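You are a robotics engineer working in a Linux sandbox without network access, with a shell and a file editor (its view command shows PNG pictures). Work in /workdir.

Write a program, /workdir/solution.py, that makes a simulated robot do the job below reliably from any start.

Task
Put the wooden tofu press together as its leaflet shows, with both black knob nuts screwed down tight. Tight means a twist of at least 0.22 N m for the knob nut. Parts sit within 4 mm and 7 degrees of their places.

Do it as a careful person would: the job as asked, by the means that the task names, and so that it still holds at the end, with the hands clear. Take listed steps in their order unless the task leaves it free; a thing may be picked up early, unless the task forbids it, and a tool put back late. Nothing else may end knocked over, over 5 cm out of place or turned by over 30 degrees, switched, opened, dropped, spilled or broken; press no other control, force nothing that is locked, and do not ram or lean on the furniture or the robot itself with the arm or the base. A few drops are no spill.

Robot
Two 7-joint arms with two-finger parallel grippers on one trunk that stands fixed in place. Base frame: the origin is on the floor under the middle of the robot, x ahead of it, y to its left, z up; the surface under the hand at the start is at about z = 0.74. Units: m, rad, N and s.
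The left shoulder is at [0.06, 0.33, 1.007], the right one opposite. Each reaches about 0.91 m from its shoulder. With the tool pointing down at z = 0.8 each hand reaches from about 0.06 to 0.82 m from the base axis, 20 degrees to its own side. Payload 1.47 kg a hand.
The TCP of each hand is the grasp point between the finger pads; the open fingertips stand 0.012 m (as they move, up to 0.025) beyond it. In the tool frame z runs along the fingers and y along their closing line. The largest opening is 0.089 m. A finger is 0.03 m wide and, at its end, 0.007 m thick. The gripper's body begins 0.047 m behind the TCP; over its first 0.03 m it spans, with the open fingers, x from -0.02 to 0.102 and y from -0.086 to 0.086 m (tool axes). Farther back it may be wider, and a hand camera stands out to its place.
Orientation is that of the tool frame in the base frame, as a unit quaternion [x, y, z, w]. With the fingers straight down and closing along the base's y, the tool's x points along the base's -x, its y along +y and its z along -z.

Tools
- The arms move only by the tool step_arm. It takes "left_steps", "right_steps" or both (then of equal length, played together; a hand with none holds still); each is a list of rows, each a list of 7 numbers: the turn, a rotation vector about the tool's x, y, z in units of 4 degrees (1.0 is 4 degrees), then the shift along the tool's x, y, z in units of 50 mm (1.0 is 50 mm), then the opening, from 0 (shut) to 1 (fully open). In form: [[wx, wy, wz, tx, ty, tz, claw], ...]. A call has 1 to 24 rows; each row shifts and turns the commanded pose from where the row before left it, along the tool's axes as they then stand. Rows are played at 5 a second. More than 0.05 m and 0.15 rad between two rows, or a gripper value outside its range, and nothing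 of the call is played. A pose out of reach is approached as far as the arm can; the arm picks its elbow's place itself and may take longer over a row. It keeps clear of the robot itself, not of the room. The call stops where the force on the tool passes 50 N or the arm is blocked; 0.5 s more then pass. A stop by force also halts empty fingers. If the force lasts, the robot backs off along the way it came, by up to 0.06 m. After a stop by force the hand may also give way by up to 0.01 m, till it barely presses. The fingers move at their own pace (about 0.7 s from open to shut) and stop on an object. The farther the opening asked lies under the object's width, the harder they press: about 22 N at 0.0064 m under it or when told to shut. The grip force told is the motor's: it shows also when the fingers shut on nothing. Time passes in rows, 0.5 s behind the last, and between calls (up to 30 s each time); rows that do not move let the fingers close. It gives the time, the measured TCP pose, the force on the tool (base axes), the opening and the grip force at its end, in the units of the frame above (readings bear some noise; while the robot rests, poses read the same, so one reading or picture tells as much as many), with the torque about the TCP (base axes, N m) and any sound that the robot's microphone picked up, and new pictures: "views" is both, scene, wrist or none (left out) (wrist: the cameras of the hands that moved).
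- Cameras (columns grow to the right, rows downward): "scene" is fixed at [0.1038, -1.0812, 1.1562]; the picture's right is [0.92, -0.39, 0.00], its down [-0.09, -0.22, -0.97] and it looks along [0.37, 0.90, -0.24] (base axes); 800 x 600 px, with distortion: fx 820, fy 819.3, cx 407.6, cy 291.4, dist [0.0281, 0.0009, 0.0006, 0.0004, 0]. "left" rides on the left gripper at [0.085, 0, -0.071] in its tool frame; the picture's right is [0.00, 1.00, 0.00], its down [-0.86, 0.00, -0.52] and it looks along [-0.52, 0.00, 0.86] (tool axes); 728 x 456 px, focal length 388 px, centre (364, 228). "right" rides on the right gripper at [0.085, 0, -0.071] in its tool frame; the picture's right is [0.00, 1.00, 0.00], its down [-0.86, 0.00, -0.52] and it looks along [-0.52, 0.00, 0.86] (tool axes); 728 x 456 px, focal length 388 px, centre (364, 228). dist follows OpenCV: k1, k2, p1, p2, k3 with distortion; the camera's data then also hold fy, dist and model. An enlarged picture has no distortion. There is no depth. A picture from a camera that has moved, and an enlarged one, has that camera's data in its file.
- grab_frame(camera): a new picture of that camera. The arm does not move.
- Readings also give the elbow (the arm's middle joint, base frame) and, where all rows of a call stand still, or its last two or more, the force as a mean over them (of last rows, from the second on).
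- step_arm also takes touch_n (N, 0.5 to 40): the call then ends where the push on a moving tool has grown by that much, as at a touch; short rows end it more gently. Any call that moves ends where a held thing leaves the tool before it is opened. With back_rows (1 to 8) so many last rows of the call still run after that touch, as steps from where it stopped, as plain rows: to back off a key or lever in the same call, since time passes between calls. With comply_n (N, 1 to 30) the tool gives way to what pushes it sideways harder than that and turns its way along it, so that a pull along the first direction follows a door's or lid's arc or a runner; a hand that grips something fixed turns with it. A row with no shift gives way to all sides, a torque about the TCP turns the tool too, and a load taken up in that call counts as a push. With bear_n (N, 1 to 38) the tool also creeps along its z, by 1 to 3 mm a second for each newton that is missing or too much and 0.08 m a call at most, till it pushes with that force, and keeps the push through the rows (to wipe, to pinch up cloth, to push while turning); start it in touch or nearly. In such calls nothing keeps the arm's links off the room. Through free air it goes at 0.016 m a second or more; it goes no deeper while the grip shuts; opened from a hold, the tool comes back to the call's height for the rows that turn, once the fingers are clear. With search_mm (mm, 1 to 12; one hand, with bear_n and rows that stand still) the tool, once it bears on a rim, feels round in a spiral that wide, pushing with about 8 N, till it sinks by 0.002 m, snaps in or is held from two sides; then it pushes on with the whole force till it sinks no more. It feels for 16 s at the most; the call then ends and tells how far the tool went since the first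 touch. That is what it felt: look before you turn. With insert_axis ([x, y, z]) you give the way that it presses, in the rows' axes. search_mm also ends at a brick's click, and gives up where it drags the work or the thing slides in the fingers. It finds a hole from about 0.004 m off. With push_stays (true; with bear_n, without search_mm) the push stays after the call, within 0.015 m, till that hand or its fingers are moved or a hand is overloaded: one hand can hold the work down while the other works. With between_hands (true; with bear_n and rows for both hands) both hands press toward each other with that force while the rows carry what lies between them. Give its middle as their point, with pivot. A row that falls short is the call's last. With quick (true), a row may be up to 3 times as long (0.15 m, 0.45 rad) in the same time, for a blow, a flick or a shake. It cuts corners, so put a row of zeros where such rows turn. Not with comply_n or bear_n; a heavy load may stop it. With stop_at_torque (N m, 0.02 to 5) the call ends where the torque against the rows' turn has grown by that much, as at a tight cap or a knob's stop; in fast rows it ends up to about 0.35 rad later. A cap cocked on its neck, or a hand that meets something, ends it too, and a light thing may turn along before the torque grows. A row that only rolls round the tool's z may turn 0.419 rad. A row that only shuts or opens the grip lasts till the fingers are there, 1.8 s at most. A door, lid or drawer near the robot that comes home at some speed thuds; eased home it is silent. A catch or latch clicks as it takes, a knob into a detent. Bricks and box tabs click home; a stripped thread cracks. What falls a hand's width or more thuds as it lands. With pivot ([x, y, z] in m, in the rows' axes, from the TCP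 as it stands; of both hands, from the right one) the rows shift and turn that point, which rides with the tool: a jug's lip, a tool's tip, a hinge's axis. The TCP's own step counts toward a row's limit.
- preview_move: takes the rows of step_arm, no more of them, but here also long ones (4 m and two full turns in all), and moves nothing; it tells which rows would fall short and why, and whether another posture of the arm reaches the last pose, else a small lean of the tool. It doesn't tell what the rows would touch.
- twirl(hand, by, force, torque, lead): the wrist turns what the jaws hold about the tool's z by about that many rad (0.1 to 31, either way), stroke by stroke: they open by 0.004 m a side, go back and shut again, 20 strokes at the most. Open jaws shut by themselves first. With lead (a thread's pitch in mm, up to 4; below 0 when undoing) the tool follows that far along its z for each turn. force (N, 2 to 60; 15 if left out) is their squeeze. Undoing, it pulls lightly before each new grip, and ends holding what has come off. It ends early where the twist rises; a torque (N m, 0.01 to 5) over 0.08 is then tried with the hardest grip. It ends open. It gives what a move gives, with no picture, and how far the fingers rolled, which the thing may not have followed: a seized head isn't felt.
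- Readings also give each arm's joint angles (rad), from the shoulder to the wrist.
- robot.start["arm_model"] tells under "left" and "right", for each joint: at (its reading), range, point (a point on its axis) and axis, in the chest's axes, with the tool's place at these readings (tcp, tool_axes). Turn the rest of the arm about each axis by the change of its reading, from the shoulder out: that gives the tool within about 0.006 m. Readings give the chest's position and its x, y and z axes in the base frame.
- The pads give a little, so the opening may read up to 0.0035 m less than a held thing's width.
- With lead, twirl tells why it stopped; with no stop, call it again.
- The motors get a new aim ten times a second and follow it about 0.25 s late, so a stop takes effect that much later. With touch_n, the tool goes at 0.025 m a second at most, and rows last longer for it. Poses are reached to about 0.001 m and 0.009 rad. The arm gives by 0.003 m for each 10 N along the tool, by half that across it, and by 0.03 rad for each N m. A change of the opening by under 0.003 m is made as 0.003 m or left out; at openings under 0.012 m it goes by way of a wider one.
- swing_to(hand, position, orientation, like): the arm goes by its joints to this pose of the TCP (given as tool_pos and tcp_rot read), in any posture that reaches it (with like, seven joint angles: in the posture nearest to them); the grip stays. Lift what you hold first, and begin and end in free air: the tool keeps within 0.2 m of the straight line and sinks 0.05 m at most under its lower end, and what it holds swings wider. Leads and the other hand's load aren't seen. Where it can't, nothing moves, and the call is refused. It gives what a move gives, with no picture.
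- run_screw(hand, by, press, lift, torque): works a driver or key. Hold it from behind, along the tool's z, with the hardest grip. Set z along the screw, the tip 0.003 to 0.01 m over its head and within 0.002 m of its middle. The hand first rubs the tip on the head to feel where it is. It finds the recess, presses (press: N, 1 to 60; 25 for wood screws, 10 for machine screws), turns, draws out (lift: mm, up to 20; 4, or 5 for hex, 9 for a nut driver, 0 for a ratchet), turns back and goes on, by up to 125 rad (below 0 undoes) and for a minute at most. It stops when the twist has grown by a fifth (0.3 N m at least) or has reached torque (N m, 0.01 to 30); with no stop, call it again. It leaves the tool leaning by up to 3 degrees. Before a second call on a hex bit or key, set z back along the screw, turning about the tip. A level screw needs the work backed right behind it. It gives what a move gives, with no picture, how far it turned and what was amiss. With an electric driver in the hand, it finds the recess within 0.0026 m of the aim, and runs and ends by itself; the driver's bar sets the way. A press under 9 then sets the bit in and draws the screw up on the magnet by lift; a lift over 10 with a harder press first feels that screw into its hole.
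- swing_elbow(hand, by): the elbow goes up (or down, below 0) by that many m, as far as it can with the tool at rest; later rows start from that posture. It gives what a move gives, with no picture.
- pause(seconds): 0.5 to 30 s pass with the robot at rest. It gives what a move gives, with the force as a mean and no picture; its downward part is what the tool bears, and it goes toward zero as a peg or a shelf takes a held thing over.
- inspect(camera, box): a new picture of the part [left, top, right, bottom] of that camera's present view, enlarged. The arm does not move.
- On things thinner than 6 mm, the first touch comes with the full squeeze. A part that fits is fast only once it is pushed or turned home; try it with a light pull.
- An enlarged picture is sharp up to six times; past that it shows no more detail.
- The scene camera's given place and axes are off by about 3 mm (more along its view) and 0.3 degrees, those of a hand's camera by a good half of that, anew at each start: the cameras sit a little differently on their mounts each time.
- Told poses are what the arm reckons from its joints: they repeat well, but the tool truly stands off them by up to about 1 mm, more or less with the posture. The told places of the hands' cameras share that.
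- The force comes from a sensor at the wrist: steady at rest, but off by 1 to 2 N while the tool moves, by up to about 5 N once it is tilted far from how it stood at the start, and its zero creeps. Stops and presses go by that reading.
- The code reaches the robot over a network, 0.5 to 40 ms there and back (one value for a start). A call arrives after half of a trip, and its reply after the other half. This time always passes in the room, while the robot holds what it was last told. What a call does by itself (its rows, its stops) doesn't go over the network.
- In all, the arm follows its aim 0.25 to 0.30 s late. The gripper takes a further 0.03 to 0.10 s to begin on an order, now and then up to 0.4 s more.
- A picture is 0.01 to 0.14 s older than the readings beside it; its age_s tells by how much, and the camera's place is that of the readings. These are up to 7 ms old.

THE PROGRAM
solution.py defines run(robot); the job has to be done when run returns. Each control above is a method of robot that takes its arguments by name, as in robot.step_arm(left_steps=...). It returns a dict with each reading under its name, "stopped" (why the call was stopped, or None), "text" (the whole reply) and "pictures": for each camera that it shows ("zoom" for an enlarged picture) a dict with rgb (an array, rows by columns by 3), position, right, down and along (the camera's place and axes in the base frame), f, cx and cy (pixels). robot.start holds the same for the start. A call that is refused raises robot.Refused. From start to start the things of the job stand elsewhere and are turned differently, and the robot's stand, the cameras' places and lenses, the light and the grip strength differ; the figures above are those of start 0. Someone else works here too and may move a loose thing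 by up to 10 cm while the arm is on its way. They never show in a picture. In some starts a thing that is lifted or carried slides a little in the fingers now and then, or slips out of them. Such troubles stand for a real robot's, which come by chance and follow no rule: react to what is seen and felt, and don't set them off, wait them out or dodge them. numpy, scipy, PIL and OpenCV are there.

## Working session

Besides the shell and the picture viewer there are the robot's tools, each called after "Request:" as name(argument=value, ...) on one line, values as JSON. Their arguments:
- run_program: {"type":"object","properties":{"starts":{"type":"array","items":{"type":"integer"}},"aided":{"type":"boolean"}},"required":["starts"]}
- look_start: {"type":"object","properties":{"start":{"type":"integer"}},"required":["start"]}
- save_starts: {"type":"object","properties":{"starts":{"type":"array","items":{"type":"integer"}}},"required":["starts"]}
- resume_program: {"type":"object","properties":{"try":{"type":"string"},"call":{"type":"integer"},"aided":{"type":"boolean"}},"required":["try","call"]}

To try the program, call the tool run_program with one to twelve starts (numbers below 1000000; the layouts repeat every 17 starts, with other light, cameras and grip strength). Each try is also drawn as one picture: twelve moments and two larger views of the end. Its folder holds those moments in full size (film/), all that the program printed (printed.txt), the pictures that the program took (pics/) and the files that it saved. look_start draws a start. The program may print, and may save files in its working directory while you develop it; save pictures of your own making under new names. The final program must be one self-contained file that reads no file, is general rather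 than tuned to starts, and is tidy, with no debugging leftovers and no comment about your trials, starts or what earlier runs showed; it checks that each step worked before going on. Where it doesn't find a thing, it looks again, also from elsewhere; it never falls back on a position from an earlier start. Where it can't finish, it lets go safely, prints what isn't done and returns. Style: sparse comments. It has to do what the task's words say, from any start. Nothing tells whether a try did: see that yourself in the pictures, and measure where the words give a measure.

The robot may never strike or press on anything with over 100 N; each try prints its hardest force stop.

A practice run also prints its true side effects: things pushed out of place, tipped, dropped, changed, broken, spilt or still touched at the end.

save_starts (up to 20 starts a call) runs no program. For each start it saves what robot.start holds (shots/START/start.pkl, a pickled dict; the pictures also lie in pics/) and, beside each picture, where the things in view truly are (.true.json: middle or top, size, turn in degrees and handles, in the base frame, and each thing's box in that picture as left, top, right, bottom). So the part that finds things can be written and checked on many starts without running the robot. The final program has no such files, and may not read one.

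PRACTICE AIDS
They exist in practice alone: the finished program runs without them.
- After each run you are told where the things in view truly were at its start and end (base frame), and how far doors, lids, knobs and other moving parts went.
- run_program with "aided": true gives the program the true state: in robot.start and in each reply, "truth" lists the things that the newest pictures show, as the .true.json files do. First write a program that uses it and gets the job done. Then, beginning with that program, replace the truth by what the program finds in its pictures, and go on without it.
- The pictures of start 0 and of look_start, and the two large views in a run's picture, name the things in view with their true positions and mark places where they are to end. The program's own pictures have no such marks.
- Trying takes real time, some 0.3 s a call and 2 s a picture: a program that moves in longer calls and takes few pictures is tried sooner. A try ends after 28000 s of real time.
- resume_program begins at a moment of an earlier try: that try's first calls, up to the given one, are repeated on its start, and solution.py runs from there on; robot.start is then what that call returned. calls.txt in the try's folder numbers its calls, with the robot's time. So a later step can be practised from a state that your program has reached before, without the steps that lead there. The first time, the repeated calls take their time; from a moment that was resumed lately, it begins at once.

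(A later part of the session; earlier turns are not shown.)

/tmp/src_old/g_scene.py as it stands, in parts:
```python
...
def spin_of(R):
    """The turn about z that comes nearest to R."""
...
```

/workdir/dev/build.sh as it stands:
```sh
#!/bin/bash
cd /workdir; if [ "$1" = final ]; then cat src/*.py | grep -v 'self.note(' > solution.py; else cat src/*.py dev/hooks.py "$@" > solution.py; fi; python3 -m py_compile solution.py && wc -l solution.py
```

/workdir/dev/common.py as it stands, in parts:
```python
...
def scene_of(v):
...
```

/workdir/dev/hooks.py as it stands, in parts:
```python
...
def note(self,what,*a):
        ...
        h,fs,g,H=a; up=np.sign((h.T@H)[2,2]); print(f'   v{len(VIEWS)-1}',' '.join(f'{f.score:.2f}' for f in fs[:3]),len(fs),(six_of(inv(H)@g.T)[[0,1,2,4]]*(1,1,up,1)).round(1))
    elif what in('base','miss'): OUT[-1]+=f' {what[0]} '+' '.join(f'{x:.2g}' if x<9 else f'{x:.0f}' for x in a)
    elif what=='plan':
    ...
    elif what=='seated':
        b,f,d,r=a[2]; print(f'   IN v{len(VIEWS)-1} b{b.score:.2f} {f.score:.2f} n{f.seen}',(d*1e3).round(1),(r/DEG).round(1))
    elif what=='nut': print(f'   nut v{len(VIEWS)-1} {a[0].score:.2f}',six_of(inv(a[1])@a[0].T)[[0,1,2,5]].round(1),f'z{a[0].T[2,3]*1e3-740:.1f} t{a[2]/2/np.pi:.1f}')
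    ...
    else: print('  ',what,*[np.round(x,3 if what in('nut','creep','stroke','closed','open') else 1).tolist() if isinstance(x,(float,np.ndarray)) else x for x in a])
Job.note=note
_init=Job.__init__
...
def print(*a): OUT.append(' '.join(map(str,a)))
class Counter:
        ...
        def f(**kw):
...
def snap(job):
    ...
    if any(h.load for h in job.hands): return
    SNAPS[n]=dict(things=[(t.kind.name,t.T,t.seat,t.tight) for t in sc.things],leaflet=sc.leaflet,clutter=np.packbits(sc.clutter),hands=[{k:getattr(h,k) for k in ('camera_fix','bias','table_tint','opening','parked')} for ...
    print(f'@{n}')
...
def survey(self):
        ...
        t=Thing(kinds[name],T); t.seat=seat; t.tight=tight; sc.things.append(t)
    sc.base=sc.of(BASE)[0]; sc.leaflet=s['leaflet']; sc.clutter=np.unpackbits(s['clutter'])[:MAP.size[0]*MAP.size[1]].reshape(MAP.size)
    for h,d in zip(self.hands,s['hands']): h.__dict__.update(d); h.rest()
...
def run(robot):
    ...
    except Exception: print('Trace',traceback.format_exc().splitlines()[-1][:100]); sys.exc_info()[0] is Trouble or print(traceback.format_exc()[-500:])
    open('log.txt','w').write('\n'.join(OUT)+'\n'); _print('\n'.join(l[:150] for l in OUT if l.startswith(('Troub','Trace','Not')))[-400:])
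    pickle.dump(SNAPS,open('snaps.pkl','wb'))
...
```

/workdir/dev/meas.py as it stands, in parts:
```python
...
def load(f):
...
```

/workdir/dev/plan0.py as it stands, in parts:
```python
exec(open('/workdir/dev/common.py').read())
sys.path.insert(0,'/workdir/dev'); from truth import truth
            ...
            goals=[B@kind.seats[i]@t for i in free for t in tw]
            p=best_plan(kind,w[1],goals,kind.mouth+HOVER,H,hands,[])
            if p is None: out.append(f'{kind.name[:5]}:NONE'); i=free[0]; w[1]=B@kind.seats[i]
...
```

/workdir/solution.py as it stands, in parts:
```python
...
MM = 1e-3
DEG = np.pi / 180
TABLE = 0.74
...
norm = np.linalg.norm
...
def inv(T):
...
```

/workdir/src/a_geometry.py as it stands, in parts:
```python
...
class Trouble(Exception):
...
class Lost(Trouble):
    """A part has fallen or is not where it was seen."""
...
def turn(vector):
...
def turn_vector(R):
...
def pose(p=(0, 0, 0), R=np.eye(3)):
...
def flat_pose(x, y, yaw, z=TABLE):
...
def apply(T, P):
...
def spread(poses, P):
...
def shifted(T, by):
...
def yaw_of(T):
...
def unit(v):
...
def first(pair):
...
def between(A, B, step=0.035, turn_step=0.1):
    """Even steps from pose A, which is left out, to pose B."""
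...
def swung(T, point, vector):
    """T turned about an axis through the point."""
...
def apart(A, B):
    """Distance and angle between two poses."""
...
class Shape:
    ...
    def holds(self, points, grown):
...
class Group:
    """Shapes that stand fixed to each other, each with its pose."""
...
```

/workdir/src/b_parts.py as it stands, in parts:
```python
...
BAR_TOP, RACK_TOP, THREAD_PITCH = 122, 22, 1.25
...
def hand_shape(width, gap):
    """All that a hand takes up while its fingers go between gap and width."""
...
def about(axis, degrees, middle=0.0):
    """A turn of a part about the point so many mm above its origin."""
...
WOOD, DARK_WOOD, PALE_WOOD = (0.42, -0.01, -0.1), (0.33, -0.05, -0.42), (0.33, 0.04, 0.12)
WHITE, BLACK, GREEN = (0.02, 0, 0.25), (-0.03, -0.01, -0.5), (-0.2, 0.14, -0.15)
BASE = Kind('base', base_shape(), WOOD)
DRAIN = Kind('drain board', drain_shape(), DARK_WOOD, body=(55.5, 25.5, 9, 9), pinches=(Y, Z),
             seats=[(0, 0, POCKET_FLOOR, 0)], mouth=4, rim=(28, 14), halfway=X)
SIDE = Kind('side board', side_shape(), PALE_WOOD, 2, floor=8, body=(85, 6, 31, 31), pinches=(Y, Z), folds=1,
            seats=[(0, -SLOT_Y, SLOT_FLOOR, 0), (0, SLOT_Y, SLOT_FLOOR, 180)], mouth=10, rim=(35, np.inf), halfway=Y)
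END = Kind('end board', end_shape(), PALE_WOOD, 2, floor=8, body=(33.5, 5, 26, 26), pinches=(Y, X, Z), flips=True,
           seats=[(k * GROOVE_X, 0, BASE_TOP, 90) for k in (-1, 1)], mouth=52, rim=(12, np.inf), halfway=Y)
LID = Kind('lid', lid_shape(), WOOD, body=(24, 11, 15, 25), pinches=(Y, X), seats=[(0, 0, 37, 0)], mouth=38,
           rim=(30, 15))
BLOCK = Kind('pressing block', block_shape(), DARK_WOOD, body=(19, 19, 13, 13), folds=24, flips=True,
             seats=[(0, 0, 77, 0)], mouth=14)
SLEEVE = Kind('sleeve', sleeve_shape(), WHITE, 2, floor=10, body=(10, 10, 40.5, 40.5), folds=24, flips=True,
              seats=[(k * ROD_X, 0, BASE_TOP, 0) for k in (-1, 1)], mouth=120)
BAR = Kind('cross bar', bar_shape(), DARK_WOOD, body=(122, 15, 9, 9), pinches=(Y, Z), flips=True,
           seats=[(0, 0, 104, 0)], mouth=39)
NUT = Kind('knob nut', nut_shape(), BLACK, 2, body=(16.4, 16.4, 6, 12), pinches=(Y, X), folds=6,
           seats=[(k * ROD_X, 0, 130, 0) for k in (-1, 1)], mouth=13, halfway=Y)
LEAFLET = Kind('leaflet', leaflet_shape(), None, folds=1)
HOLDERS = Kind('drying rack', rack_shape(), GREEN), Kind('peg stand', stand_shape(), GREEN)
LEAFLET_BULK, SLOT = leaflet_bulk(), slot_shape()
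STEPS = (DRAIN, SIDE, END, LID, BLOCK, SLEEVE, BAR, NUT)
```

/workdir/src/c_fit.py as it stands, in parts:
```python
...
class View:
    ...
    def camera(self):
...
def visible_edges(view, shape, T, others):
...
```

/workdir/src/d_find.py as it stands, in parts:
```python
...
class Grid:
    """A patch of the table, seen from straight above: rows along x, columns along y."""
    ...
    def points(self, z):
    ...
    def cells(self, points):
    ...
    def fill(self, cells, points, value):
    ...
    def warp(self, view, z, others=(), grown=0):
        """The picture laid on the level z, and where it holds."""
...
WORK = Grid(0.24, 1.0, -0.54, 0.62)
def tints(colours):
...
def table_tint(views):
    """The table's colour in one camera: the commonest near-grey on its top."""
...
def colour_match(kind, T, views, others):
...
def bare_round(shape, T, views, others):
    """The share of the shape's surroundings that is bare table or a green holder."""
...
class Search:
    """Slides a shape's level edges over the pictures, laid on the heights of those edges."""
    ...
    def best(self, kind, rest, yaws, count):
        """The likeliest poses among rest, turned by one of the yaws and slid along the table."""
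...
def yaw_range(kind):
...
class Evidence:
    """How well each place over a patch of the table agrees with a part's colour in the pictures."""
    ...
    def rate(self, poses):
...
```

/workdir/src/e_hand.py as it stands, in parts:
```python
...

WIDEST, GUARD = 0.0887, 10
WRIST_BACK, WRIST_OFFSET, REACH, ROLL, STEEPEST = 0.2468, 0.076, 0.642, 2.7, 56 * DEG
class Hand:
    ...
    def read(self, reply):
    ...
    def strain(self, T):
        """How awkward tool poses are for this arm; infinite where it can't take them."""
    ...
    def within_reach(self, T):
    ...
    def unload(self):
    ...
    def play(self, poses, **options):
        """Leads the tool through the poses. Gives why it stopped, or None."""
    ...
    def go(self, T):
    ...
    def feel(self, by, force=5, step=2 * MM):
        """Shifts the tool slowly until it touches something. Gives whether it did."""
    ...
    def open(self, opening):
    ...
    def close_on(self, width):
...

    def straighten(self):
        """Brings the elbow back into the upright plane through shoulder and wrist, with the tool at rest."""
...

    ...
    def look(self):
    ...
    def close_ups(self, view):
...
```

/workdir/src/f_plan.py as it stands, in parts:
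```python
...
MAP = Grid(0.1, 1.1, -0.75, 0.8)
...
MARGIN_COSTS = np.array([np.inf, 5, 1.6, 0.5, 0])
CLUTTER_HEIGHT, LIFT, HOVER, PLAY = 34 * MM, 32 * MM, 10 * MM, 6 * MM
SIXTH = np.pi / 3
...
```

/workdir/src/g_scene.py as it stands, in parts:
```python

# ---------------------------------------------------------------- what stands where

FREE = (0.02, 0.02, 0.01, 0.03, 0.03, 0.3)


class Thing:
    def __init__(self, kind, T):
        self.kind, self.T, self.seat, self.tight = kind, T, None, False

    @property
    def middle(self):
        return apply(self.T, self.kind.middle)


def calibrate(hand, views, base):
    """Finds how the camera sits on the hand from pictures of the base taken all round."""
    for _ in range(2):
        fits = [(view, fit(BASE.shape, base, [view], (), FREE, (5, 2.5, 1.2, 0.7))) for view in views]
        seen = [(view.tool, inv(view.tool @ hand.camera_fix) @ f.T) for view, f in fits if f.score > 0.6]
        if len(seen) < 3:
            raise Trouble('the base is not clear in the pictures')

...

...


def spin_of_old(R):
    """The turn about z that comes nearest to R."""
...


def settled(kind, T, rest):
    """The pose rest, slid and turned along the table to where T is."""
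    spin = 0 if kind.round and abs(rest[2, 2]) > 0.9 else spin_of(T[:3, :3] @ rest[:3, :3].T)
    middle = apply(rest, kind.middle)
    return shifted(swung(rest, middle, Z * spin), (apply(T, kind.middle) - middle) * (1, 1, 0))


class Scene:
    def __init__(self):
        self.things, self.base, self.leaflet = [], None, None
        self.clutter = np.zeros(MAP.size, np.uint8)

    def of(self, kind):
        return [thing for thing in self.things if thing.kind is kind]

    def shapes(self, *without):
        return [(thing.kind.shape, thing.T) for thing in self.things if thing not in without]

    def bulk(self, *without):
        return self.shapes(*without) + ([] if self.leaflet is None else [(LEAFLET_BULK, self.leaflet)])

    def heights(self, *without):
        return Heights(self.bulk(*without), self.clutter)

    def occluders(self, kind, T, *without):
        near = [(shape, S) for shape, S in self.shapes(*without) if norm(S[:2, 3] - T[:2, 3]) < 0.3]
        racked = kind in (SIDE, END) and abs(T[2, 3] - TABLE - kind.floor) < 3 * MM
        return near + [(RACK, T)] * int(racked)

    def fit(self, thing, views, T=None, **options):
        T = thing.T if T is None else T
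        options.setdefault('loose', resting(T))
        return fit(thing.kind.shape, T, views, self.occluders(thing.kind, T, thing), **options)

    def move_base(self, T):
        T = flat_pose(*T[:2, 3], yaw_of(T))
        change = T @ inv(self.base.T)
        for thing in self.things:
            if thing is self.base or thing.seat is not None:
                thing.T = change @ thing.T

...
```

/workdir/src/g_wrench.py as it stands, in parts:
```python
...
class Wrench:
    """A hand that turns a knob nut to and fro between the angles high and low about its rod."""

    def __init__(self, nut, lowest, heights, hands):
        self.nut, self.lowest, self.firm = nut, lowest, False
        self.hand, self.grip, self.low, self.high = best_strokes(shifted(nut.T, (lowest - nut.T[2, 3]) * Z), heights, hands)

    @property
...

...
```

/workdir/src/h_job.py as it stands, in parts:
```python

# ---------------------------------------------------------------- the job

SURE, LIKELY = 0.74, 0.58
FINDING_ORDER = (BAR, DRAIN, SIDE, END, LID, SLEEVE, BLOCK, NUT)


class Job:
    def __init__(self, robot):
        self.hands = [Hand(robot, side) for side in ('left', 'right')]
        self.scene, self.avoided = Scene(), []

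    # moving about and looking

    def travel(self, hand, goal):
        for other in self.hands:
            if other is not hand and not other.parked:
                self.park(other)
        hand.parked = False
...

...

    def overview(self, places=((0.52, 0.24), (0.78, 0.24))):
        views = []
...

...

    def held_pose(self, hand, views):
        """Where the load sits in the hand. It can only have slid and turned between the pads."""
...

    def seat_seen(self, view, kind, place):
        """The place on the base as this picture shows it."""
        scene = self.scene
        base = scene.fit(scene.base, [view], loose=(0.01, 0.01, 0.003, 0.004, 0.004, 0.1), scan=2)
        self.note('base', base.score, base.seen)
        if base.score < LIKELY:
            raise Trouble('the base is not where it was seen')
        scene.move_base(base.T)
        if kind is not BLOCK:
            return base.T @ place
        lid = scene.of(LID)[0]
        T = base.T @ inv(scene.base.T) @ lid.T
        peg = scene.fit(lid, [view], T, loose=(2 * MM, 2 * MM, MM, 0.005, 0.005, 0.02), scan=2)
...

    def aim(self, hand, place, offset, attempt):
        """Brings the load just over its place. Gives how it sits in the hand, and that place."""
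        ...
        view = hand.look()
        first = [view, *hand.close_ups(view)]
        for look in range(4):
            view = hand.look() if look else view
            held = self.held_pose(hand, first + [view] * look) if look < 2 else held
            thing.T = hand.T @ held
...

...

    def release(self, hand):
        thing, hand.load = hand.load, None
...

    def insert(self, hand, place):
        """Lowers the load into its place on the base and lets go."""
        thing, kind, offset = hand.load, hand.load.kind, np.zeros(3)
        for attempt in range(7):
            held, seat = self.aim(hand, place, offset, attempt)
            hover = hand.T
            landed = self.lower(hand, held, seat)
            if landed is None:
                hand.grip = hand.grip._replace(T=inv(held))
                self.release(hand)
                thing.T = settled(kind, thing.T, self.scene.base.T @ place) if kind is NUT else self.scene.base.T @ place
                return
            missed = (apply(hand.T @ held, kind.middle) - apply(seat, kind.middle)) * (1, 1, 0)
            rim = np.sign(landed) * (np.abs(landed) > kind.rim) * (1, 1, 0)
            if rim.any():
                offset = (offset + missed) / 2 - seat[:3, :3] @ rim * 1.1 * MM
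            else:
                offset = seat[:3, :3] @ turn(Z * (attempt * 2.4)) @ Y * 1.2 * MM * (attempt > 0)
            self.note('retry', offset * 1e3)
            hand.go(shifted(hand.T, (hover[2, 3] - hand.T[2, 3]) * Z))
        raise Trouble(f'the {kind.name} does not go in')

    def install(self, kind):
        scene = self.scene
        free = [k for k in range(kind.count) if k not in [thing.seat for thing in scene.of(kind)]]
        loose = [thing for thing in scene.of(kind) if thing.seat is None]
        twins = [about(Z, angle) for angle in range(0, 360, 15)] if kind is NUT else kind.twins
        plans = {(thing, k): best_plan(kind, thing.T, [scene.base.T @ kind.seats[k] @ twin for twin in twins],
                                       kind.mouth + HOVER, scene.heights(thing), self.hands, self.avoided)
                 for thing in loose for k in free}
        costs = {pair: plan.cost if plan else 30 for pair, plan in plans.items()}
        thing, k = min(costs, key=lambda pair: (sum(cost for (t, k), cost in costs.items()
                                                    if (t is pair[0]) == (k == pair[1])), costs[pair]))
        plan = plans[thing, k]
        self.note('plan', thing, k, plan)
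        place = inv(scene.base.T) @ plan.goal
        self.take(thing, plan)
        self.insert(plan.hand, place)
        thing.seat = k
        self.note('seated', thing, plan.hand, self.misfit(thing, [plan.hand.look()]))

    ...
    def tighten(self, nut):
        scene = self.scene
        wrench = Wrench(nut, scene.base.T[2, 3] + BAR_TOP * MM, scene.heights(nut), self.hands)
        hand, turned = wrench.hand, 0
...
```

```bash
cd /workdir; sed -i 's/(-0.2, 0.14, -0.15)/(-0.17, 0.18, -0.3)/' src/b_parts.py
python3 - <<'E'
s=open('src/g_scene.py').read()
cal=s[s.index('def calibrate'):s.index('def spin_of_old')]
open('src/g_scene.py','w').write('''
# ---------------------------------------------------------------- what stands where

FREE = (0.02, 0.02, 0.01, 0.03, 0.03, 0.3)
RESTING = (0.02, 0.02, 1.5 * MM, 0.002, 0.002, 0.5)
SURE, LIKELY = 0.74, 0.58


class Thing:
    """seat: its place on the base, once it is in; lost: it has to be looked for; found: it has been, from close by."""

    def __init__(self, kind, T, found=False):
        self.kind, self.T, self.found = kind, T, found
        self.seat, self.tight, self.lost = None, False, False

    @property
    def middle(self):
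        return apply(self.T, self.kind.middle)


'''+cal+'''def settled(kind, T, rest):
    """The pose rest, slid and turned along the table to where T is."""
    spin = 0 if kind.round and abs(rest[2, 2]) > 0.9 else spin_of(T[:3, :3] @ rest[:3, :3].T)
    middle = apply(rest, kind.middle)
    return shifted(swung(rest, middle, Z * spin), (apply(T, kind.middle) - middle) * (1, 1, 0))


def squared(kind, T, within):
    """T with one of its axes set plumb, if that takes less than the angle given."""
    if kind.round:
        T = T @ about(Z, np.arctan2(T[2, 1], T[2, 0]) / DEG)
    up = max((*T[:3, :3].T, *-T[:3, :3].T), key=lambda axis: axis[2])
    angle = np.arccos(min(up[2], 1))
    return swung(T, apply(T, kind.middle), unit(np.cross(up, Z)) * angle) if angle < within else T


def lowest(kind, T):
    return apply(T, kind.shape.skin)[:, 2].min()


def levelled(kind, T):
    """T set right down on the table or a holder, if it nearly lies there."""
    T = squared(kind, T, 3 * DEG)
    drop = min(TABLE + np.array([0, 9, RACK_TOP]) * MM - lowest(kind, T), key=abs)
    return shifted(T, drop * Z) if drop > -3 * MM else T


class Scene:
    def __init__(self):
        self.things, self.base, self.leaflet, self.holders = [], None, [], []
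        self.clutter, self.area = np.zeros(MAP.size, np.uint8), np.zeros(MAP.size, np.uint8)

    def of(self, kind):
        return [thing for thing in self.things if thing.kind is kind]

    def seated(self, kind):
        return [thing for thing in self.of(kind) if thing.seat is not None]

    def shapes(self, *without):
        return [(thing.kind.shape, thing.T) for thing in self.things if thing not in without]

    def bulk(self, *without):
        return self.shapes(*without) + self.leaflet

    def heights(self, *without):
        return Heights(self.bulk(*without) + self.holders, self.clutter)

    def occluders(self, thing, T):
        near = [(shape, S) for shape, S in self.shapes(thing) if norm(S[:2, 3] - T[:2, 3]) < 0.3]
        racked = thing.kind in (SIDE, END) and T[2, 2] > 0.99 and abs(T[2, 3] - TABLE - thing.kind.floor) < 3 * MM
        return near + [(SLOT, T)] * int(racked)

    def fit(self, thing, views, T, loose=RESTING, **options):
        """Fits the thing near T. loose holds for level axes through its middle."""
        frame = pose(apply(T, thing.kind.middle), turn(Z * spin_of(T)))
        within = inv(frame) @ T
        found = fit(Group([(thing.kind.shape, within)]), frame, views, self.occluders(thing, T), loose, **options)
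        return found._replace(T=found.T @ within)

    def move_base(self, T):
        change = flat_pose(*T[:2, 3], yaw_of(T)) @ inv(self.base.T)
        for thing in self.things:
            if thing is self.base or thing.seat is not None:
                thing.T = change @ thing.T

    def follow_press(self, views, reaches=(5, 2.5, 1.2)):
        """Finds the base again by all that stands on it. Gives its pose as these pictures show it."""
        members = [t for t in self.things if t is self.base or t.seat is not None and t.kind is not NUT]
        press = Group([(thing.kind.shape, inv(self.base.T) @ thing.T) for thing in members])
        whole = fit(press, self.base.T, views, self.shapes(*members), (0.01, 0.01, 0.003, 0.004, 0.004, 0.1), reaches)
        known = self.base.T
        self.move_base(whole.T)
        base = self.fit(self.base, views, whole.T, (MM, MM, 1.5 * MM, 0.003, 0.003, 0.01), reaches=(2.5, 1.2), scan=2)
        self.note('base', whole.score, base.score, base.seen)
        self.move_base(base.T if base.score > LIKELY else known)
        if base.score <= LIKELY:
            raise Trouble('the base is not where it was seen')
        return base.T

    def seat_of(self, kind, T):
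        """The seat that a part at T is in, or None."""
        for k, seat in enumerate(kind.seats):
            off = inv(self.base.T @ seat) @ T
            shift = apply(off, kind.middle) - kind.middle + 4 * MM * Z * (kind is NUT)
            tipped = min(np.arccos(np.clip(off[2, 2] * twin[2, 2], -1, 1)) for twin in kind.twins)
            turned = 0 if kind.folds > 2 else min(apart(off, twin)[1] for twin in kind.twins)
            if norm(shift[:2]) < 4 * MM and abs(shift[2]) < (8 if kind is NUT else 4) * MM and max(tipped, turned) < 0.1:
                return k
        return None

    def merit(self, thing, views, T):
        """How surely the pictures show the thing at T."""
        kind, others, rated = thing.kind, self.occluders(thing, T), []
        for view in views:
            way = view.camera[:3, 3] - apply(T, kind.middle)
            seen = len(visible_edges(view, kind.shape, T, others)[0])
            rated.append((seen * (seen > 30) * unit(way)[2] ** 4 / norm(way) ** 3, view))
        rated = [pair for pair in sorted(rated, key=first, reverse=True)[:3] if pair[0] > 0]
        if not rated:
            return 0.0
        weights, views = zip(*rated)
        fits = [self.fit(thing, [view], T, [1.5 * MM] * 3 + [0.006] * 3, reaches=(3, 1.5, 0.7)) for view in views]
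        merit = np.average([f.score for f in fits], weights=weights)
        merit -= 0.5 * max(0.5 - colour_match(kind, T, views, others), 0)
        return merit - 0.5 * max(0.8 - bare_round(kind.shape, T, views, self.bulk(thing)), 0)

    def collides(self, thing, T):
        skin = thing.kind.shape.skin
        return any(shape.holds(apply(inv(S) @ T, skin), -3 * MM) for shape, S in self.shapes(thing))

    def refined(self, thing, views, T):
        """Merit and pose of the thing, slid and turned along the table from T."""
        kind, found = thing.kind, []
        for guess in (T, swung(T, apply(T, kind.middle), Z * np.pi))[:1 + (kind is SIDE and T[2, 2] > 0.99)]:
            fitted = self.fit(thing, views, guess, scan=3 * (len(views) == 1)).T
            found.append((self.merit(thing, views, fitted), settled(kind, fitted, guess)))
        return max(found, key=first)

    def candidates(self, kind, views):
        """Merits and poses of the places where the pictures may show such a part as it is laid out, the best first."""
        guesses = Search(views, WORK, self.bulk()).best(kind, pose((TABLE + kind.floor) * Z), yaw_range(kind), kind.count + 3)
        return sorted((self.refined(Thing(kind, None), views, T) for _, T in guesses), key=first, reverse=True)

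    def locate(self, kind, views, spot):
        """Merit and pose of a part near the spot, however it lies."""
        x, y = spot[:2]
        evidence = Evidence(kind, views, Grid(x - 0.16, x + 0.16, y - 0.16, y + 0.16, 3 * MM), self)
        thing, loose, found = Thing(kind, None), [0.006] * 3 + [0.2] * 3, [(0.0, None)]
        guesses = [self.fit(thing, views, T, loose, reaches=(8, 4, 2)) for _, T in evidence.likely(10, (7 * MM, 0.2))]
        for guess, twin in itertools.product(sorted(guesses, key=lambda f: -f.score)[:4], kind.lookalikes):
            fitted = self.fit(thing, views, guess.T @ twin, loose, reaches=(5, 2.5, 1.2))
            T = levelled(kind, fitted.T)
            if not self.collides(thing, T) or self.seat_of(kind, T) is not None:
                colour = evidence.rate(np.array([T @ pose(kind.middle)]))[0]
                found.append((min(self.merit(thing, views, T), fitted.score + 0.1) + 0.2 * min(colour, 0.5), T))
        return max(found, key=first)

    def find_leaflet(self, views):
        behind = apply(self.base.T, BASE.shape.skin)[:, 0].max()
        search = Search(views, Grid(behind - 0.04, behind + 0.2, -0.35, 0.45), self.shapes())
        guesses = search.best(LEAFLET, pose(TABLE * Z), np.arange(-110, -69) * DEG, 5)
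        loose = (0.02, 0.02, 1.5 * MM, 0.02, 0.02, 0.5)
        T = max((fit(LEAFLET.shape, T, views, self.shapes(), loose, (8, 4, 2)) for _, T in guesses), key=lambda f: f.score).T
        self.leaflet = [(LEAFLET_BULK, flat_pose(*T[:2, 3], yaw_of(T)))]

    def find_holders(self, views):
        found = [(kind, *self.candidates(kind, views)[0]) for kind in HOLDERS]
        self.note('holders', *[merit for _, merit, _ in found])
        self.holders = [(kind.shape, T) for kind, merit, T in found if merit > LIKELY]

    def find_clutter(self, views):
        """Marks where the table bears coloured things that are not parts of the press, and the area between the parts."""
        odd, seen = 0, 0
        for view in views:
            image, valid = MAP.warp(view, TABLE + 0.012, self.bulk() + self.holders, 5)
            tint = tints(image) - view.hand.table_tint
            odd, seen = odd + (valid & ((np.abs(tint[..., 0]) > 0.2) | (np.abs(tint[..., 1]) > 0.09))), seen + valid
        clutter = cv2.morphologyEx((odd > 0.6 * seen).astype(np.uint8), cv2.MORPH_OPEN, np.ones((3, 3)))
        self.clutter = cv2.dilate(cv2.morphologyEx(clutter, cv2.MORPH_CLOSE, np.ones((13, 13))), np.ones((5, 5)))
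        MAP.fill(self.area, np.vstack([apply(T, shape.skin) for shape, T in self.shapes() + self.holders]), 1)

    def stop_overs(self, thing, rests):
        """Poses for the thing on the freest places of the table, standing as in one of the rests."""
        kind, heights, places, poses = thing.kind, self.heights(thing), MAP.points(0), []
        room = ndimage.distance_transform_edt((heights.top < TABLE + MM) & (self.clutter == 0)) * MAP.step
        room = np.minimum(room, 2 * ndimage.distance_transform_edt(self.area) * MAP.step) * (places[..., 0] < 0.72)
        for _ in range(8 // len(rests) + 1):
            x, y, _ = spot = places[np.unravel_index(room.argmax(), room.shape)]
            room[norm(places - spot, axis=2) < 0.07] = 0
            for rest, yaw in itertools.product(rests, np.arange(0, 360, 30) * DEG):
                T = flat_pose(x, y, yaw) @ pose(-rest[:3, :3] @ kind.middle, rest[:3, :3])
                poses.append(shifted(T, (TABLE - lowest(kind, T)) * Z))
        skins = spread(np.array(poses), kind.shape.skin) + 6 * MM * Z
        fitting = (heights.cost(skins) < 1) & self.area[MAP.cells(skins)].all(1)
        return list(itertools.compress(poses, fitting))

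    def note(self, *args):
        pass

''')

s=open('src/h_job.py').read()
def part(a,b): return s[s.index(a):s.index(b)]
open('src/h_job.py','w').write('''
# ---------------------------------------------------------------- the job

FINDING_ORDER = (BAR, DRAIN, SIDE, END, LID, SLEEVE, BLOCK, NUT)
OUTLOOKS = (((0.52, 0.24), (0.78, 0.24)), ((0.46, 0.13), (0.72, 0.33)), ((0.48, 0.35), (0.74, 0.13)))
ATTEMPTS, FAIR_COST = 14, 30


class Job:
    def __init__(self, robot):
        self.robot, self.hands = robot, [Hand(robot, side) for side in ('left', 'right')]
        self.scene, self.avoided, self.outlooks = Scene(), [], itertools.cycle(OUTLOOKS)
        self.surveyed = False

    # moving about and looking

'''+part('    def travel(','    def overview(')+'''    def look_round(self, point, count=3):
        views = []
        for _ in range(count):
            views.append(self.look_at(point, views))
        return views

    def overview(self):
        views, places = [], next(self.outlooks)
        for hand in self.hands:
            hand.opening = WIDEST
            for x, y in places:
                self.travel(hand, hand.facing(np.array([x, 0.03 + y * hand.outward, TABLE]), 0.42, 31 * DEG))
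                views.append(hand.look())
        return views

    def survey(self):
        for hand in self.hands:
            hand.go(hand.within_reach(shifted(hand.T, max(1.06 - hand.T[2, 3], 0) * Z)))
        views = self.overview()
        for hand in self.hands:
            hand.table_tint = table_tint([view for view in views if view.hand is hand])
        scene = self.scene = Scene()
        scene.base = Thing(BASE, scene.candidates(BASE, views)[0][1])
        scene.things.append(scene.base)
        for hand in self.hands[::-1]:
            for roll in (-135, -45, 45, 135):
                poses = [hand.facing(apply(scene.base.T, 0.02 * Z), 0.31, tilt * DEG, roll * DEG)
                         for tilt in range(0, 45, 5)]
                self.travel(hand, min(poses, key=hand.strain))
                views.append(hand.look())
            scene.base.T = calibrate(hand, views[-4:], scene.base.T)
        scene.find_leaflet(views)
        for _ in range(2):
            for kind in FINDING_ORDER:
                self.find_laid_out(kind, views)
            if all(len(scene.of(kind)) == kind.count for kind in STEPS):
                break
            views += self.overview()
        scene.find_holders(views)
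        scene.find_clutter(views)
        self.surveyed = True

    def find_laid_out(self, kind, views):
        scene = self.scene
        for merit, T in scene.candidates(kind, views) if len(scene.of(kind)) < kind.count else ():
            thing = Thing(kind, T)
            if len(scene.of(kind)) == kind.count or scene.collides(thing, T):
                continue
            if 0.35 < merit < SURE:
                views.append(self.look_at(thing.middle))
                merit, thing.T = scene.refined(thing, views[-1:], T)
            if merit > LIKELY:
                scene.things.append(thing)

    def find_again(self, kind, views, last):
        """Looks for a part that may lie anyhow, first where the colours suggest it, then where it was last."""
        scene, visited = self.scene, []
        likely = Evidence(kind, views, Grid(0.3, 0.92, -0.5, 0.52, 5 * MM), scene).likely(12, (0.06, np.pi))
        spots = [(score - 0.5 * min([norm(apply(T, kind.middle) - point) for point in last] + [0.4]), apply(T, kind.middle))
                 for score, T in likely if score > 0.1]
        spots = [spot for _, spot in sorted(spots, key=first, reverse=True)]
        self.note('spots', kind.name, *[spot * 1e3 for spot in spots[:3]], [round(float(score), 2) for score, _ in likely[:3]])
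        for spot in spots[:1] + [np.r_[point[:2], TABLE + 0.02] for point in last] + spots[1:3]:
            if any(norm((spot - other)[:2]) < 0.05 for other in visited):
                continue
            visited.append(spot)
            close = self.look_round(spot)
            merit, T = scene.locate(kind, close, spot)
            self.note('located', kind, merit, T)
            if merit > 0.45 and (merit < SURE or norm(apply(T, kind.middle) - spot) > 0.06):
                spot = apply(T, kind.middle)
                close += [self.look_at(spot, close)]
                close += [self.look_at(spot, close)]
                merit, T = scene.locate(kind, close, spot)
                self.note('located', kind, merit, T)
            if merit > LIKELY:
                thing = Thing(kind, T, found=True)
                thing.seat = scene.seat_of(kind, T)
                scene.things.append(thing)
                return True
        return False

    def refresh(self):
        """Looks over the whole table again."""
        scene = self.scene
        lost = [thing for thing in scene.things if thing.lost]
        scene.things = [thing for thing in scene.things if not thing.lost]
        views = self.overview()
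        try:
            scene.follow_press(views, (10, 5, 2.5, 1.2))
        except Trouble:
            self.find_press(views)
        for thing in [thing for thing in scene.things if thing.seat is None and thing is not scene.base]:
            merit, T = scene.refined(thing, views, thing.T)
            if merit < SURE:
                merit, T = scene.refined(thing, [self.look_at(thing.middle)], thing.T)
                self.note('doubt', thing.kind.name, merit)
            if merit < LIKELY:
                scene.things.remove(thing)
                lost.append(thing)
        scene.find_holders(views)
        for kind in STEPS:
            last = [thing.middle for thing in lost if thing.kind is kind]
            while len(scene.of(kind)) < kind.count and self.find_again(kind, views, last):
                pass

    def find_press(self, views):
        scene = self.scene
        T = Scene().candidates(BASE, views)[0][1]
        scene.move_base(min((T @ twin for twin in BASE.twins), key=lambda T: apart(T, scene.base.T)[1]))
        scene.follow_press(self.look_round(scene.base.middle, 2))

    # taking and placing

    def take(self, thing, plan):
        scene, hand, grip, name = self.scene, plan.hand, plan.grip, thing.kind.name
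        grasp = leaned(plan.start @ grip.T, plan.lean)
        up, hand.opening = way_up(grasp), grip.gap
        self.travel(hand, hand.within_reach(shifted(grasp, 2 * LIFT * up)))
        merit, T = scene.refined(thing, [hand.look()], plan.start)
        there = merit > LIKELY and np.less(apart(T, plan.start), (8 * MM, 8 * DEG)).all()
        if not there and not thing.found:
            thing.lost = True
            raise Lost(f'the {name} is not where it was seen')
        thing.T, thing.found = T if there else plan.start, False
        grasp = leaned(thing.T @ grip.T, plan.lean)
        hand.go(shifted(grasp, LIFT * up))
        if hand.feel(grasp[:3, 3] - hand.T[:3, 3], step=3 * MM) and apart(hand.T, grasp)[0] > 3 * MM:
            thing.lost = True
            raise Trouble(f'the fingers met something above the {name}')
        if not hand.close_on(grip.width):
            thing.lost = True
            hand.open(grip.gap)
            raise Trouble(f'the fingers did not close on the {name}')
        held = inv(hand.T) @ thing.T
        slid = (apply(held, thing.kind.middle) - apply(inv(grip.T), thing.kind.middle)) * (1, 0, 1)
        hand.load, hand.grip, thing.seat = thing, grip._replace(T=inv(shifted(inv(grip.T), slid))), None
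        self.note('gripped', hand, slid)
        hand.play(between(hand.T, shifted(hand.T, LIFT * up), 8 * MM))

'''+part('    def held_pose(','    def seat_seen(')+'''    def seat_seen(self, view, kind, place):
        """The place on the base as this picture shows it."""
        scene = self.scene
        base = scene.follow_press([view])
        if kind is not BLOCK:
            return base @ place
        lid = scene.of(LID)[0]
        T = base @ inv(scene.base.T) @ lid.T
        peg = scene.fit(lid, [view], T, (2 * MM, 2 * MM, MM, 0.005, 0.005, 0.02), scan=2)
        return shifted(base @ place, apply(peg.T, 0.05 * Z) - apply(T, 0.05 * Z))

'''+part('    def aim(','    def release(').replace("first = [view, *hand.close_ups(view)]","earlier = [view, *hand.close_ups(view)]").replace("first + [view] * look","earlier + [view] * look")+'''    def insert(self, hand, place):
        """Lowers the load into its place on the base and lets go."""
        thing, kind, offset = hand.load, hand.load.kind, np.zeros(3)
        for attempt in range(7):
            held, seat = self.aim(hand, place, offset, attempt)
            hover = hand.T
            landed = self.lower(hand, held, seat)
            if landed is None:
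                hand.release()
                place = self.scene.base.T @ place
                thing.T = settled(kind, swung(place, place[:3, 3], Z * spin_of(hover @ held @ inv(place))), place)
                return
            missed = (apply(hand.T @ held, kind.middle) - apply(seat, kind.middle)) * (1, 1, 0)
            rim = np.sign(landed) * (np.abs(landed) > kind.rim) * (1, 1, 0)
            if rim.any():
                offset = (offset + missed) / 2 - seat[:3, :3] @ rim * 1.1 * MM
            else:
                offset = seat[:3, :3] @ turn(Z * (attempt * 2.4)) @ Y * 1.2 * MM * (attempt > 0)
            self.note('retry', offset * 1e3)
            hand.go(shifted(hand.T, (hover[2, 3] - hand.T[2, 3]) * Z))
        raise Trouble(f'the {kind.name} does not go in')

    def sits(self, thing, views):
        """Whether the pictures show a part that was put in where it belongs."""
        scene = self.scene
        try:
            base = scene.follow_press(views)
        except Trouble:
            return False
        change = base @ inv(scene.base.T)
        found = scene.fit(thing, views, change @ thing.T, (2 * MM, 2 * MM, 3 * MM, 0.03, 0.03, 0.03), scan=3)
        self.note('seated', thing, found, change @ thing.T)
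        return found.score > LIKELY and scene.seat_of(thing.kind, inv(change) @ found.T) == thing.seat

    def put_down(self, hand, goal):
        """Stands the load on the table."""
        thing = hand.load
        self.travel(hand, hand.within_reach(shifted(goal @ hand.grip.T, LIFT * Z)))
        view = hand.look()
        with suppress(Trouble):
            hand.grip = hand.grip._replace(T=inv(self.held_pose(hand, [view, *hand.close_ups(view)])))
        hand.go(shifted(goal @ hand.grip.T, HOVER * Z))
        hand.feel(-2 * HOVER * Z, 2.5, MM)
        self.note('stood', lowest(thing.kind, hand.T @ inv(hand.grip.T)) * 1e3 - 740)
        hand.release()
        thing.T = goal

    def put_away(self, hand):
        """Frees the hand by standing its load on a free place."""
        thing, grip = hand.load, hand.grip
        heights, skin = self.scene.heights(thing), hand_shape(grip.width, grip.gap).skin
        goals = self.scene.stop_overs(thing, [squared(thing.kind, hand.T @ inv(grip.T), np.pi)])
        costs = [hand.strain(T @ grip.T) + heights.cost(apply(T @ grip.T, skin)) for T in goals]
        if min(costs, default=np.inf) == np.inf:
            raise Trouble(f'no free place for the {thing.kind.name}')
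        self.put_down(hand, goals[np.argmin(costs)])

    def plan(self, thing, T, stages, bound):
        """The first move of a chain that takes the thing from T through one pose of each stage."""
        kind, goals, heights = thing.kind, stages[0], self.scene.heights(thing)
        rise = LIFT if stages[1:] else kind.mouth + HOVER
        for _ in range(3):
            plan = best_plan(kind, T, goals, rise, heights, self.hands, self.avoided, bound)
            if plan is None or not stages[1:] or self.plan(thing, plan.goal, stages[1:], bound):
                return plan
            goals = [G for G in goals if np.greater(apart(G, plan.goal), (0.1, 40 * DEG)).any()]
        return None

    def detour(self, thing, seats):
        """The first move for a part that no one grip takes to a seat."""
        kind = thing.kind
        upright, tipped, as_is = (self.scene.stop_overs(thing, rests) if rests else [] for rests in
                                  ([np.eye(4)], kind.tipped, [squared(kind, thing.T, np.pi)]))
        chains = [[upright], [tipped], [tipped, upright], [as_is], [as_is, upright], [as_is, tipped],
                  [as_is, tipped, upright]]
        for bound, chain in itertools.product((FAIR_COST, np.inf), chains):
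            plan = self.plan(thing, thing.T, chain + [seats], bound)
            if plan:
                return plan
        raise Trouble(f'the {kind.name} lies where neither hand can take it')

    def install(self, kind):
        """Puts one part of that kind in, or stands it where it can be gripped better."""
        scene = self.scene
        twins = [about(Z, angle) for angle in range(0, 360, 15)] if kind is NUT else kind.twins
        seats = {k: [scene.base.T @ seat @ twin for twin in twins] for k, seat in enumerate(kind.seats)
                 if k not in [thing.seat for thing in scene.of(kind)]}
        plans = {(thing, k): self.plan(thing, thing.T, [seats[k]], FAIR_COST)
                 for thing in scene.of(kind) if thing.seat is None for k in seats}
        if not plans:
            raise Trouble(f'a {kind.name} is missing')
        costs = {pair: plan.cost if plan else FAIR_COST for pair, plan in plans.items()}
        thing, k = min(costs, key=lambda pair: (sum(cost for (t, k), cost in costs.items()
                                                    if (t is pair[0]) == (k == pair[1])), costs[pair]))
        plan = plans[thing, k] or self.detour(thing, sum(seats.values(), []))
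        self.note('plan', thing, k if plans[thing, k] else 'aside', plan)
        hand, place = plan.hand, inv(scene.base.T) @ plan.goal
        try:
            self.take(thing, plan)
            if not plans[thing, k]:
                return self.put_down(hand, plan.goal)
            self.insert(hand, place)
        except Trouble as trouble:
            if not isinstance(trouble, Lost):
                self.avoided.append((hand, (plan.goal if hand.load else plan.start) @ plan.grip.T))
            raise
        thing.seat = k
        if not self.sits(thing, [hand.look()]) and not self.sits(thing, self.look_round(thing.middle, 2)):
            thing.seat, thing.lost = None, True
            raise Lost(f'the {kind.name} does not sit in its place')

    # screwing down

    def tighten(self, nut):
        scene = self.scene
        scene.follow_press([self.look_at(apply(scene.base.T, 0.04 * Z))], (10, 5, 2.5, 1.2))
        wrench = Wrench(nut, scene.base.T[2, 3] + BAR_TOP * MM, scene.heights(nut), self.hands)
        hand, turned = wrench.hand, 0
        self.note('strokes', hand.side, np.arccos(-wrench.grip.T[2, 2]) / DEG, wrench.low / DEG, wrench.high / DEG)
        hand.opening = wrench.grip.gap
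        self.travel(hand, shifted(wrench.at(wrench.high), LIFT * Z))
        for stroke in range(70):
            view = hand.look()
            seen = max((scene.fit(nut, [view], nut.T @ about(Z, angle), (3 * MM, 3 * MM, MM, 0.005, 0.005, 0.1), scan=2)
                        for angle in ((0,) if stroke else (0, 20, 40))), key=lambda found: found.score)
            self.note('nut', seen, nut.T, turned)
            if seen.score < LIKELY or turned > 10 * 2 * np.pi:
                break
            scene.move_base(swung(scene.base.T, nut.T[:3, 3], 0 * Z) if not stroke else shifted(scene.base.T, (seen.T - nut.T)[:3, 3] / 2))
            nut.T = flat_pose(*seen.T[:2, 3], yaw_of(seen.T), seen.T[2, 3])
            start = wrench.high + 0.1 - (wrench.high + 0.1 - yaw_of(nut.T)) % (SIXTH / 2)
            if not stroke:
                hand.go(shifted(wrench.at(start), LIFT * Z))
                if hand.feel(-LIFT * Z) and apart(hand.T, wrench.at(start))[0] > 3 * MM:
                    break
            wrench.swing(start)
            twist, slipped = wrench.stroke()
            self.note('stroke', twist, slipped, wrench)
            turned += start - wrench.angle
            if twist > (TIGHT_ENOUGH if slipped else TIGHT):
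                nut.tight = nut.T[2, 3] < wrench.lowest + 3 * MM
                break
            wrench.swing(wrench.high)
        hand.rise(LIFT)
        if not nut.tight:
            if not self.sits(nut, self.look_round(nut.middle, 2)):
                nut.seat, nut.lost = None, True
            raise Trouble('the knob nut did not get tight')

    # the whole job

    def assemble(self):
        scene = self.scene
        for kind in STEPS:
            for _ in range(4 * kind.count):
                if len(scene.seated(kind)) < kind.count:
                    self.install(kind)
            if len(scene.seated(kind)) < kind.count:
                raise Trouble(f'the {kind.name} is not in yet')
        for nut in scene.of(NUT):
            if not nut.tight:
                self.tighten(nut)

    def free_hands(self):
        for hand in self.hands:
            if hand.load:
                try:
                    hand.rise(LIFT)
                    self.put_away(hand)
                except Trouble:
                    if hand.load:
                        hand.load.lost = True
                        hand.feel(-0.3 * Z, 3)
                        hand.release()
            if hand.T[2, 3] < TABLE + 0.2:
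                hand.open(max(hand.opening, hand.gap + 2 * PLAY))
                hand.rise(TABLE + 0.2 - hand.T[2, 3])

    def work(self):
        for attempt in range(ATTEMPTS):
            try:
                if self.surveyed:
                    self.refresh()
                else:
                    self.survey()
                self.assemble()
                break
            except (Trouble, self.robot.Refused) as trouble:
                print(f'Trouble: {trouble}')
                with suppress(Trouble):
                    self.free_hands()
        for hand in self.hands:
            with suppress(Trouble):
                self.park(hand)
        self.report()

    def report(self):
        scene = self.scene
        left = [f'{kind.count - len(scene.seated(kind))} {kind.name} to put in' for kind in STEPS
                if len(scene.seated(kind)) < kind.count]
        loose = NUT.count - sum(nut.tight for nut in scene.of(NUT))
        left += [f'{loose} knob nut to tighten'] * (loose > 0)
        print('Not done: ' + ', '.join(left) if left else 'The press is together and both knob nuts are tight.')

    def note(self, *args):
        pass


def run(robot):
    Job(robot).work()
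''')
def sub(f,a,b):
    s=open(f).read(); assert s.count(a)>=1,(f,a); open(f,'w').write(s.replace(a,b,1))
sub('src/h_job.py',"""            scene.move_base(swung(scene.base.T, nut.T[:3, 3], 0 * Z) if not stroke else shifted(scene.base.T, (seen.T - nut.T)[:3, 3] / 2))
""","")
sub('src/h_job.py',"""                place = self.scene.base.T @ place
                thing.T = settled(kind, swung(place, place[:3, 3], Z * spin_of(hover @ held @ inv(place))), place)
""","""                thing.T = self.scene.base.T @ place @ about(Z, spin_of(inv(seat) @ hover @ held) / DEG * 0)
""")
sub('src/h_job.py',"""                thing.T = self.scene.base.T @ place @ about(Z, spin_of(inv(seat) @ hover @ held) / DEG * 0)
""","""                thing.T = self.scene.base.T @ place
""")
sub('src/h_job.py',"""        wrench = Wrench(nut""","""        nut.T = settled(NUT, swung(nut.T, nut.middle, 0 * Z), nut.T)
        wrench = Wrench(nut""")
sub('src/h_job.py',"""        nut.T = settled(NUT, swung(nut.T, nut.middle, 0 * Z), nut.T)
""","""        nut.T[:2, 3] = (scene.base.T @ NUT.seats[nut.seat])[:2, 3]
""")
sub('src/e_hand.py','''    def straighten(self):''','''    def release(self):
        self.unload()
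        self.open(self.grip.gap)
        self.rise(LIFT)

    def straighten(self):''')
sub('src/e_hand.py','WIDEST, GUARD = 0.0887, 10','WIDEST, LIFT, GUARD = 0.0887, 32 * MM, 10')
sub('src/f_plan.py','CLUTTER_HEIGHT, LIFT, HOVER, PLAY = 34 * MM, 32 * MM, 10 * MM, 6 * MM','CLUTTER_HEIGHT, HOVER, PLAY = 34 * MM, 10 * MM, 6 * MM')
E
grep -n "lowest" src/*.py | cut -c1-140
```

```text
src/g_scene.py:55:def lowest(kind, T):
src/g_scene.py:62:    drop = min(TABLE + np.array([0, 9, RACK_TOP]) * MM - lowest(kind, T), key=abs)
src/g_scene.py:210:                poses.append(shifted(T, (TABLE - lowest(kind, T)) * Z))
src/g_wrench.py:11:    def __init__(self, nut, lowest, heights, hands):
src/g_wrench.py:12:        self.nut, self.lowest, self.firm = nut, lowest, False
src/g_wrench.py:13:        self.hand, self.grip, self.low, self.high = best_strokes(shifted(nut.T, (lowest - nut.T[2, 3]) * Z), heights, han
src/g_wrench.py:26:        return flat_pose(*self.nut.T[:2, 3], angle, max(self.nut.T[2, 3] - sunk, self.lowest)) @ self.grip.T
src/h_job.py:317:        self.note('stood', lowest(thing.kind, hand.T @ inv(hand.grip.T)) * 1e3 - 740)
src/h_job.py:414:                nut.tight = nut.T[2, 3] < wrench.lowest + 3 * MM
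```

```bash
cd /workdir; python3 - <<'E'
def sub(f,a,b):
    s=open(f).read(); assert s.count(a)>=1,(f,a); open(f,'w').write(s.replace(a,b))
f='src/g_wrench.py'
sub(f,'''    """A hand that turns a knob nut to and fro between the angles high and low about its rod."""

    def __init__(self, nut, lowest, heights, hands):
        self.nut, self.lowest, self.firm = nut, lowest, False
        self.hand, self.grip, self.low, self.high = best_strokes(shifted(nut.T, (lowest - nut.T[2, 3]) * Z), heights, hands)
''','''    """A hand that turns the knob nut at T to and fro between the angles high and low about its rod."""

    def __init__(self, T, bottom, heights, hands):
        self.T, self.bottom, self.firm = T, bottom, False
        self.hand, self.grip, self.low, self.high = best_strokes(shifted(T, (bottom - T[2, 3]) * Z), heights, hands)
''')
sub(f,'self.nut.T','self.T'); sub(f,'self.lowest','self.bottom')
f='src/h_job.py'
sub(f,"""        nut.T[:2, 3] = (scene.base.T @ NUT.seats[nut.seat])[:2, 3]
""","")
sub(f,"Wrench(nut, ","Wrench(nut.T, ")
sub(f,"scene.fit(nut, [view], nut.T @ about","scene.fit(nut, [view], wrench.T @ about")
sub(f,"self.note('nut', seen, nut.T, turned)","self.note('nut', seen, wrench.T, turned)")
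sub(f,"""            nut.T = flat_pose(*seen.T[:2, 3], yaw_of(seen.T), seen.T[2, 3])
""","""            wrench.T = flat_pose(*seen.T[:2, 3], yaw_of(seen.T), seen.T[2, 3])
            nut.T = flat_pose(*nut.T[:2, 3], yaw_of(seen.T), seen.T[2, 3])
""")
sub(f,"(wrench.high + 0.1 - yaw_of(nut.T))","(wrench.high + 0.1 - yaw_of(wrench.T))")
sub(f,"nut.T[2, 3] < wrench.lowest + 3 * MM","wrench.T[2, 3] < wrench.bottom + 3 * MM")
f='dev/hooks.py'
sub(f,"elif what in('base','miss'): OUT[-1]+=f' {what[0]} '","elif what=='located': print(f'   located v{len(VIEWS)-1}',a[0].name,f'{a[1]:.2f}',a[2] is not None and ((apply(a[2],a[0].middle)*1e3).round(),a[2][2,:3].round(2)))\n    elif what in('base','miss','holders','stood'): OUT[-1]+=f' {what[0]} '")
sub(f,"""        b,f,d,r=a[2]; print(f'   IN v{len(VIEWS)-1} b{b.score:.2f} {f.score:.2f} n{f.seen}',(d*1e3).round(1),(r/DEG).round(1))""",
"""        t,f,P=a; off=inv(P)@f.T; print(f'   IN v{len(VIEWS)-1} {f.score:.2f} n{f.seen}',((apply(off,t.kind.middle)-t.kind.middle)*1e3).round(1),(turn_vector(off[:3,:3])/DEG).round(1))""")
sub(f,"Job.note=note","Job.note=note; Scene.note=note")
sub(f,"leaflet=sc.leaflet,clutter=np.packbits(sc.clutter),","leaflet=[T for _,T in sc.leaflet],holders=[([k.shape for k in HOLDERS].index(sh),T) for sh,T in sc.holders],area=np.packbits(sc.area),clutter=np.packbits(sc.clutter),")
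sub(f,"sc.leaflet=s['leaflet'];","sc.leaflet=[(LEAFLET_BULK,T) for T in s['leaflet']]; sc.holders=[(HOLDERS[k].shape,T) for k,T in s['holders']]; self.surveyed=True; sc.area=np.unpackbits(s['area'])[:MAP.size[0]*MAP.size[1]].reshape(MAP.size);")
sub(f,"def run(robot):\n    try","""DROPS={}
_play2=Hand.play
def play2(self,poses,**o):
    name=self.load and self.load.kind.name
    if DROPS.get(name):
        for k,(A,B) in enumerate(zip([self.T,*poses],poses)):
            DROPS[name][0]-=norm(A[:3,3]-B[:3,3])
            if DROPS[name][0]<0:
                DROPS[name].pop(0); _play2(self,poses[:k+1],**o); t=self.unload(); t.lost=True; self.open(self.grip.gap)
                raise Lost(f'INJECTED {name} at {(t.middle*1e3).round()}')
    return _play2(self,poses,**o)
Hand.play=play2
_take=Job.take
def take(self,thing,plan):
    d=DROPS.get(thing.kind.name)
    if d and d[0] is None: d.pop(0); DROPS[thing.kind.name]=[]; HELD[thing.kind.name]=d
    elif HELD.get(thing.kind.name): DROPS[thing.kind.name]=HELD.pop(thing.kind.name); return take(self,thing,plan)
    return _take(self,thing,plan)
HELD={}; Job.take=take
def run(robot):
    try""")
sub(f,"l.startswith(('Troub','Trace','Not')))[-400:]","l.startswith(('Troub','Trace','Not','The')))[-600:]")
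s=open('dev/common.py').read()
s+='''
def full_scene(run,v):
    sc=scene_of(v); S=pickle.load(open(f'/workdir/runs/{run}/snaps.pkl','rb')); s=S[min(S)]
    sc.leaflet=[(LEAFLET_BULK,T) for T in s['leaflet']]; sc.holders=[(HOLDERS[k].shape,T) for k,T in s['holders']]
    sc.area,sc.clutter=(np.unpackbits(s[k])[:MAP.size[0]*MAP.size[1]].reshape(MAP.size) for k in ('area','clutter'))
    return sc
'''
open('dev/common.py','w').write(s)
s=open('dev/plan0.py').read()
s=s.replace("H,hands,[])","H,hands,[],30)")
open('dev/plan0.py','w').write(s)
E
dev/build.sh; python3 dev/plan0.py 0 7 16 5
```

```text
2045 solution.py
drain board 13668; side board 19388; end board 10820; lid 5000; pressing block 1260; sleeve 2262; cross bar 12984; knob nut 1904; 3.9299323558807373 3856
0 drain:l3/t0 side :l1/t10 side :l1/t10 end b:l4/t30 end b:l4/t30 lid:r1/t5 press:r2/t5 sleev:r3/t5 sleev:r4/t30 cross:l2/t0 knob :r3/t0 knob :r7/t20 3s
7 drain:l4/t0 side :l1/t10 side :NONE end b:l4/t30 end b:l4/t30 lid:l1/t5 press:r6/t30 sleev:r3/t5 sleev:r6/t40 cross:r4/t15 knob :r3/t0 knob :r10/t35 3s
16 drain:l4/t0 side :l1/t10 side :NONE end b:l4/t30 end b:l4/t30 lid:l2/t10 press:l2/t10 sleev:r3/t5 sleev:l5/t25 cross:r3/t10 knob :r3/t0 knob :r9/t35 3s
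5 drain:l3/t0 side :l1/t10 side :l1/t10 end b:l4/t30 end b:l5/t30 lid:l1/t0 press:NONE sleev:r3/t5 sleev:r5/t30 cross:l2/t0 knob :r3/t0 knob :l3/t0 4s
```

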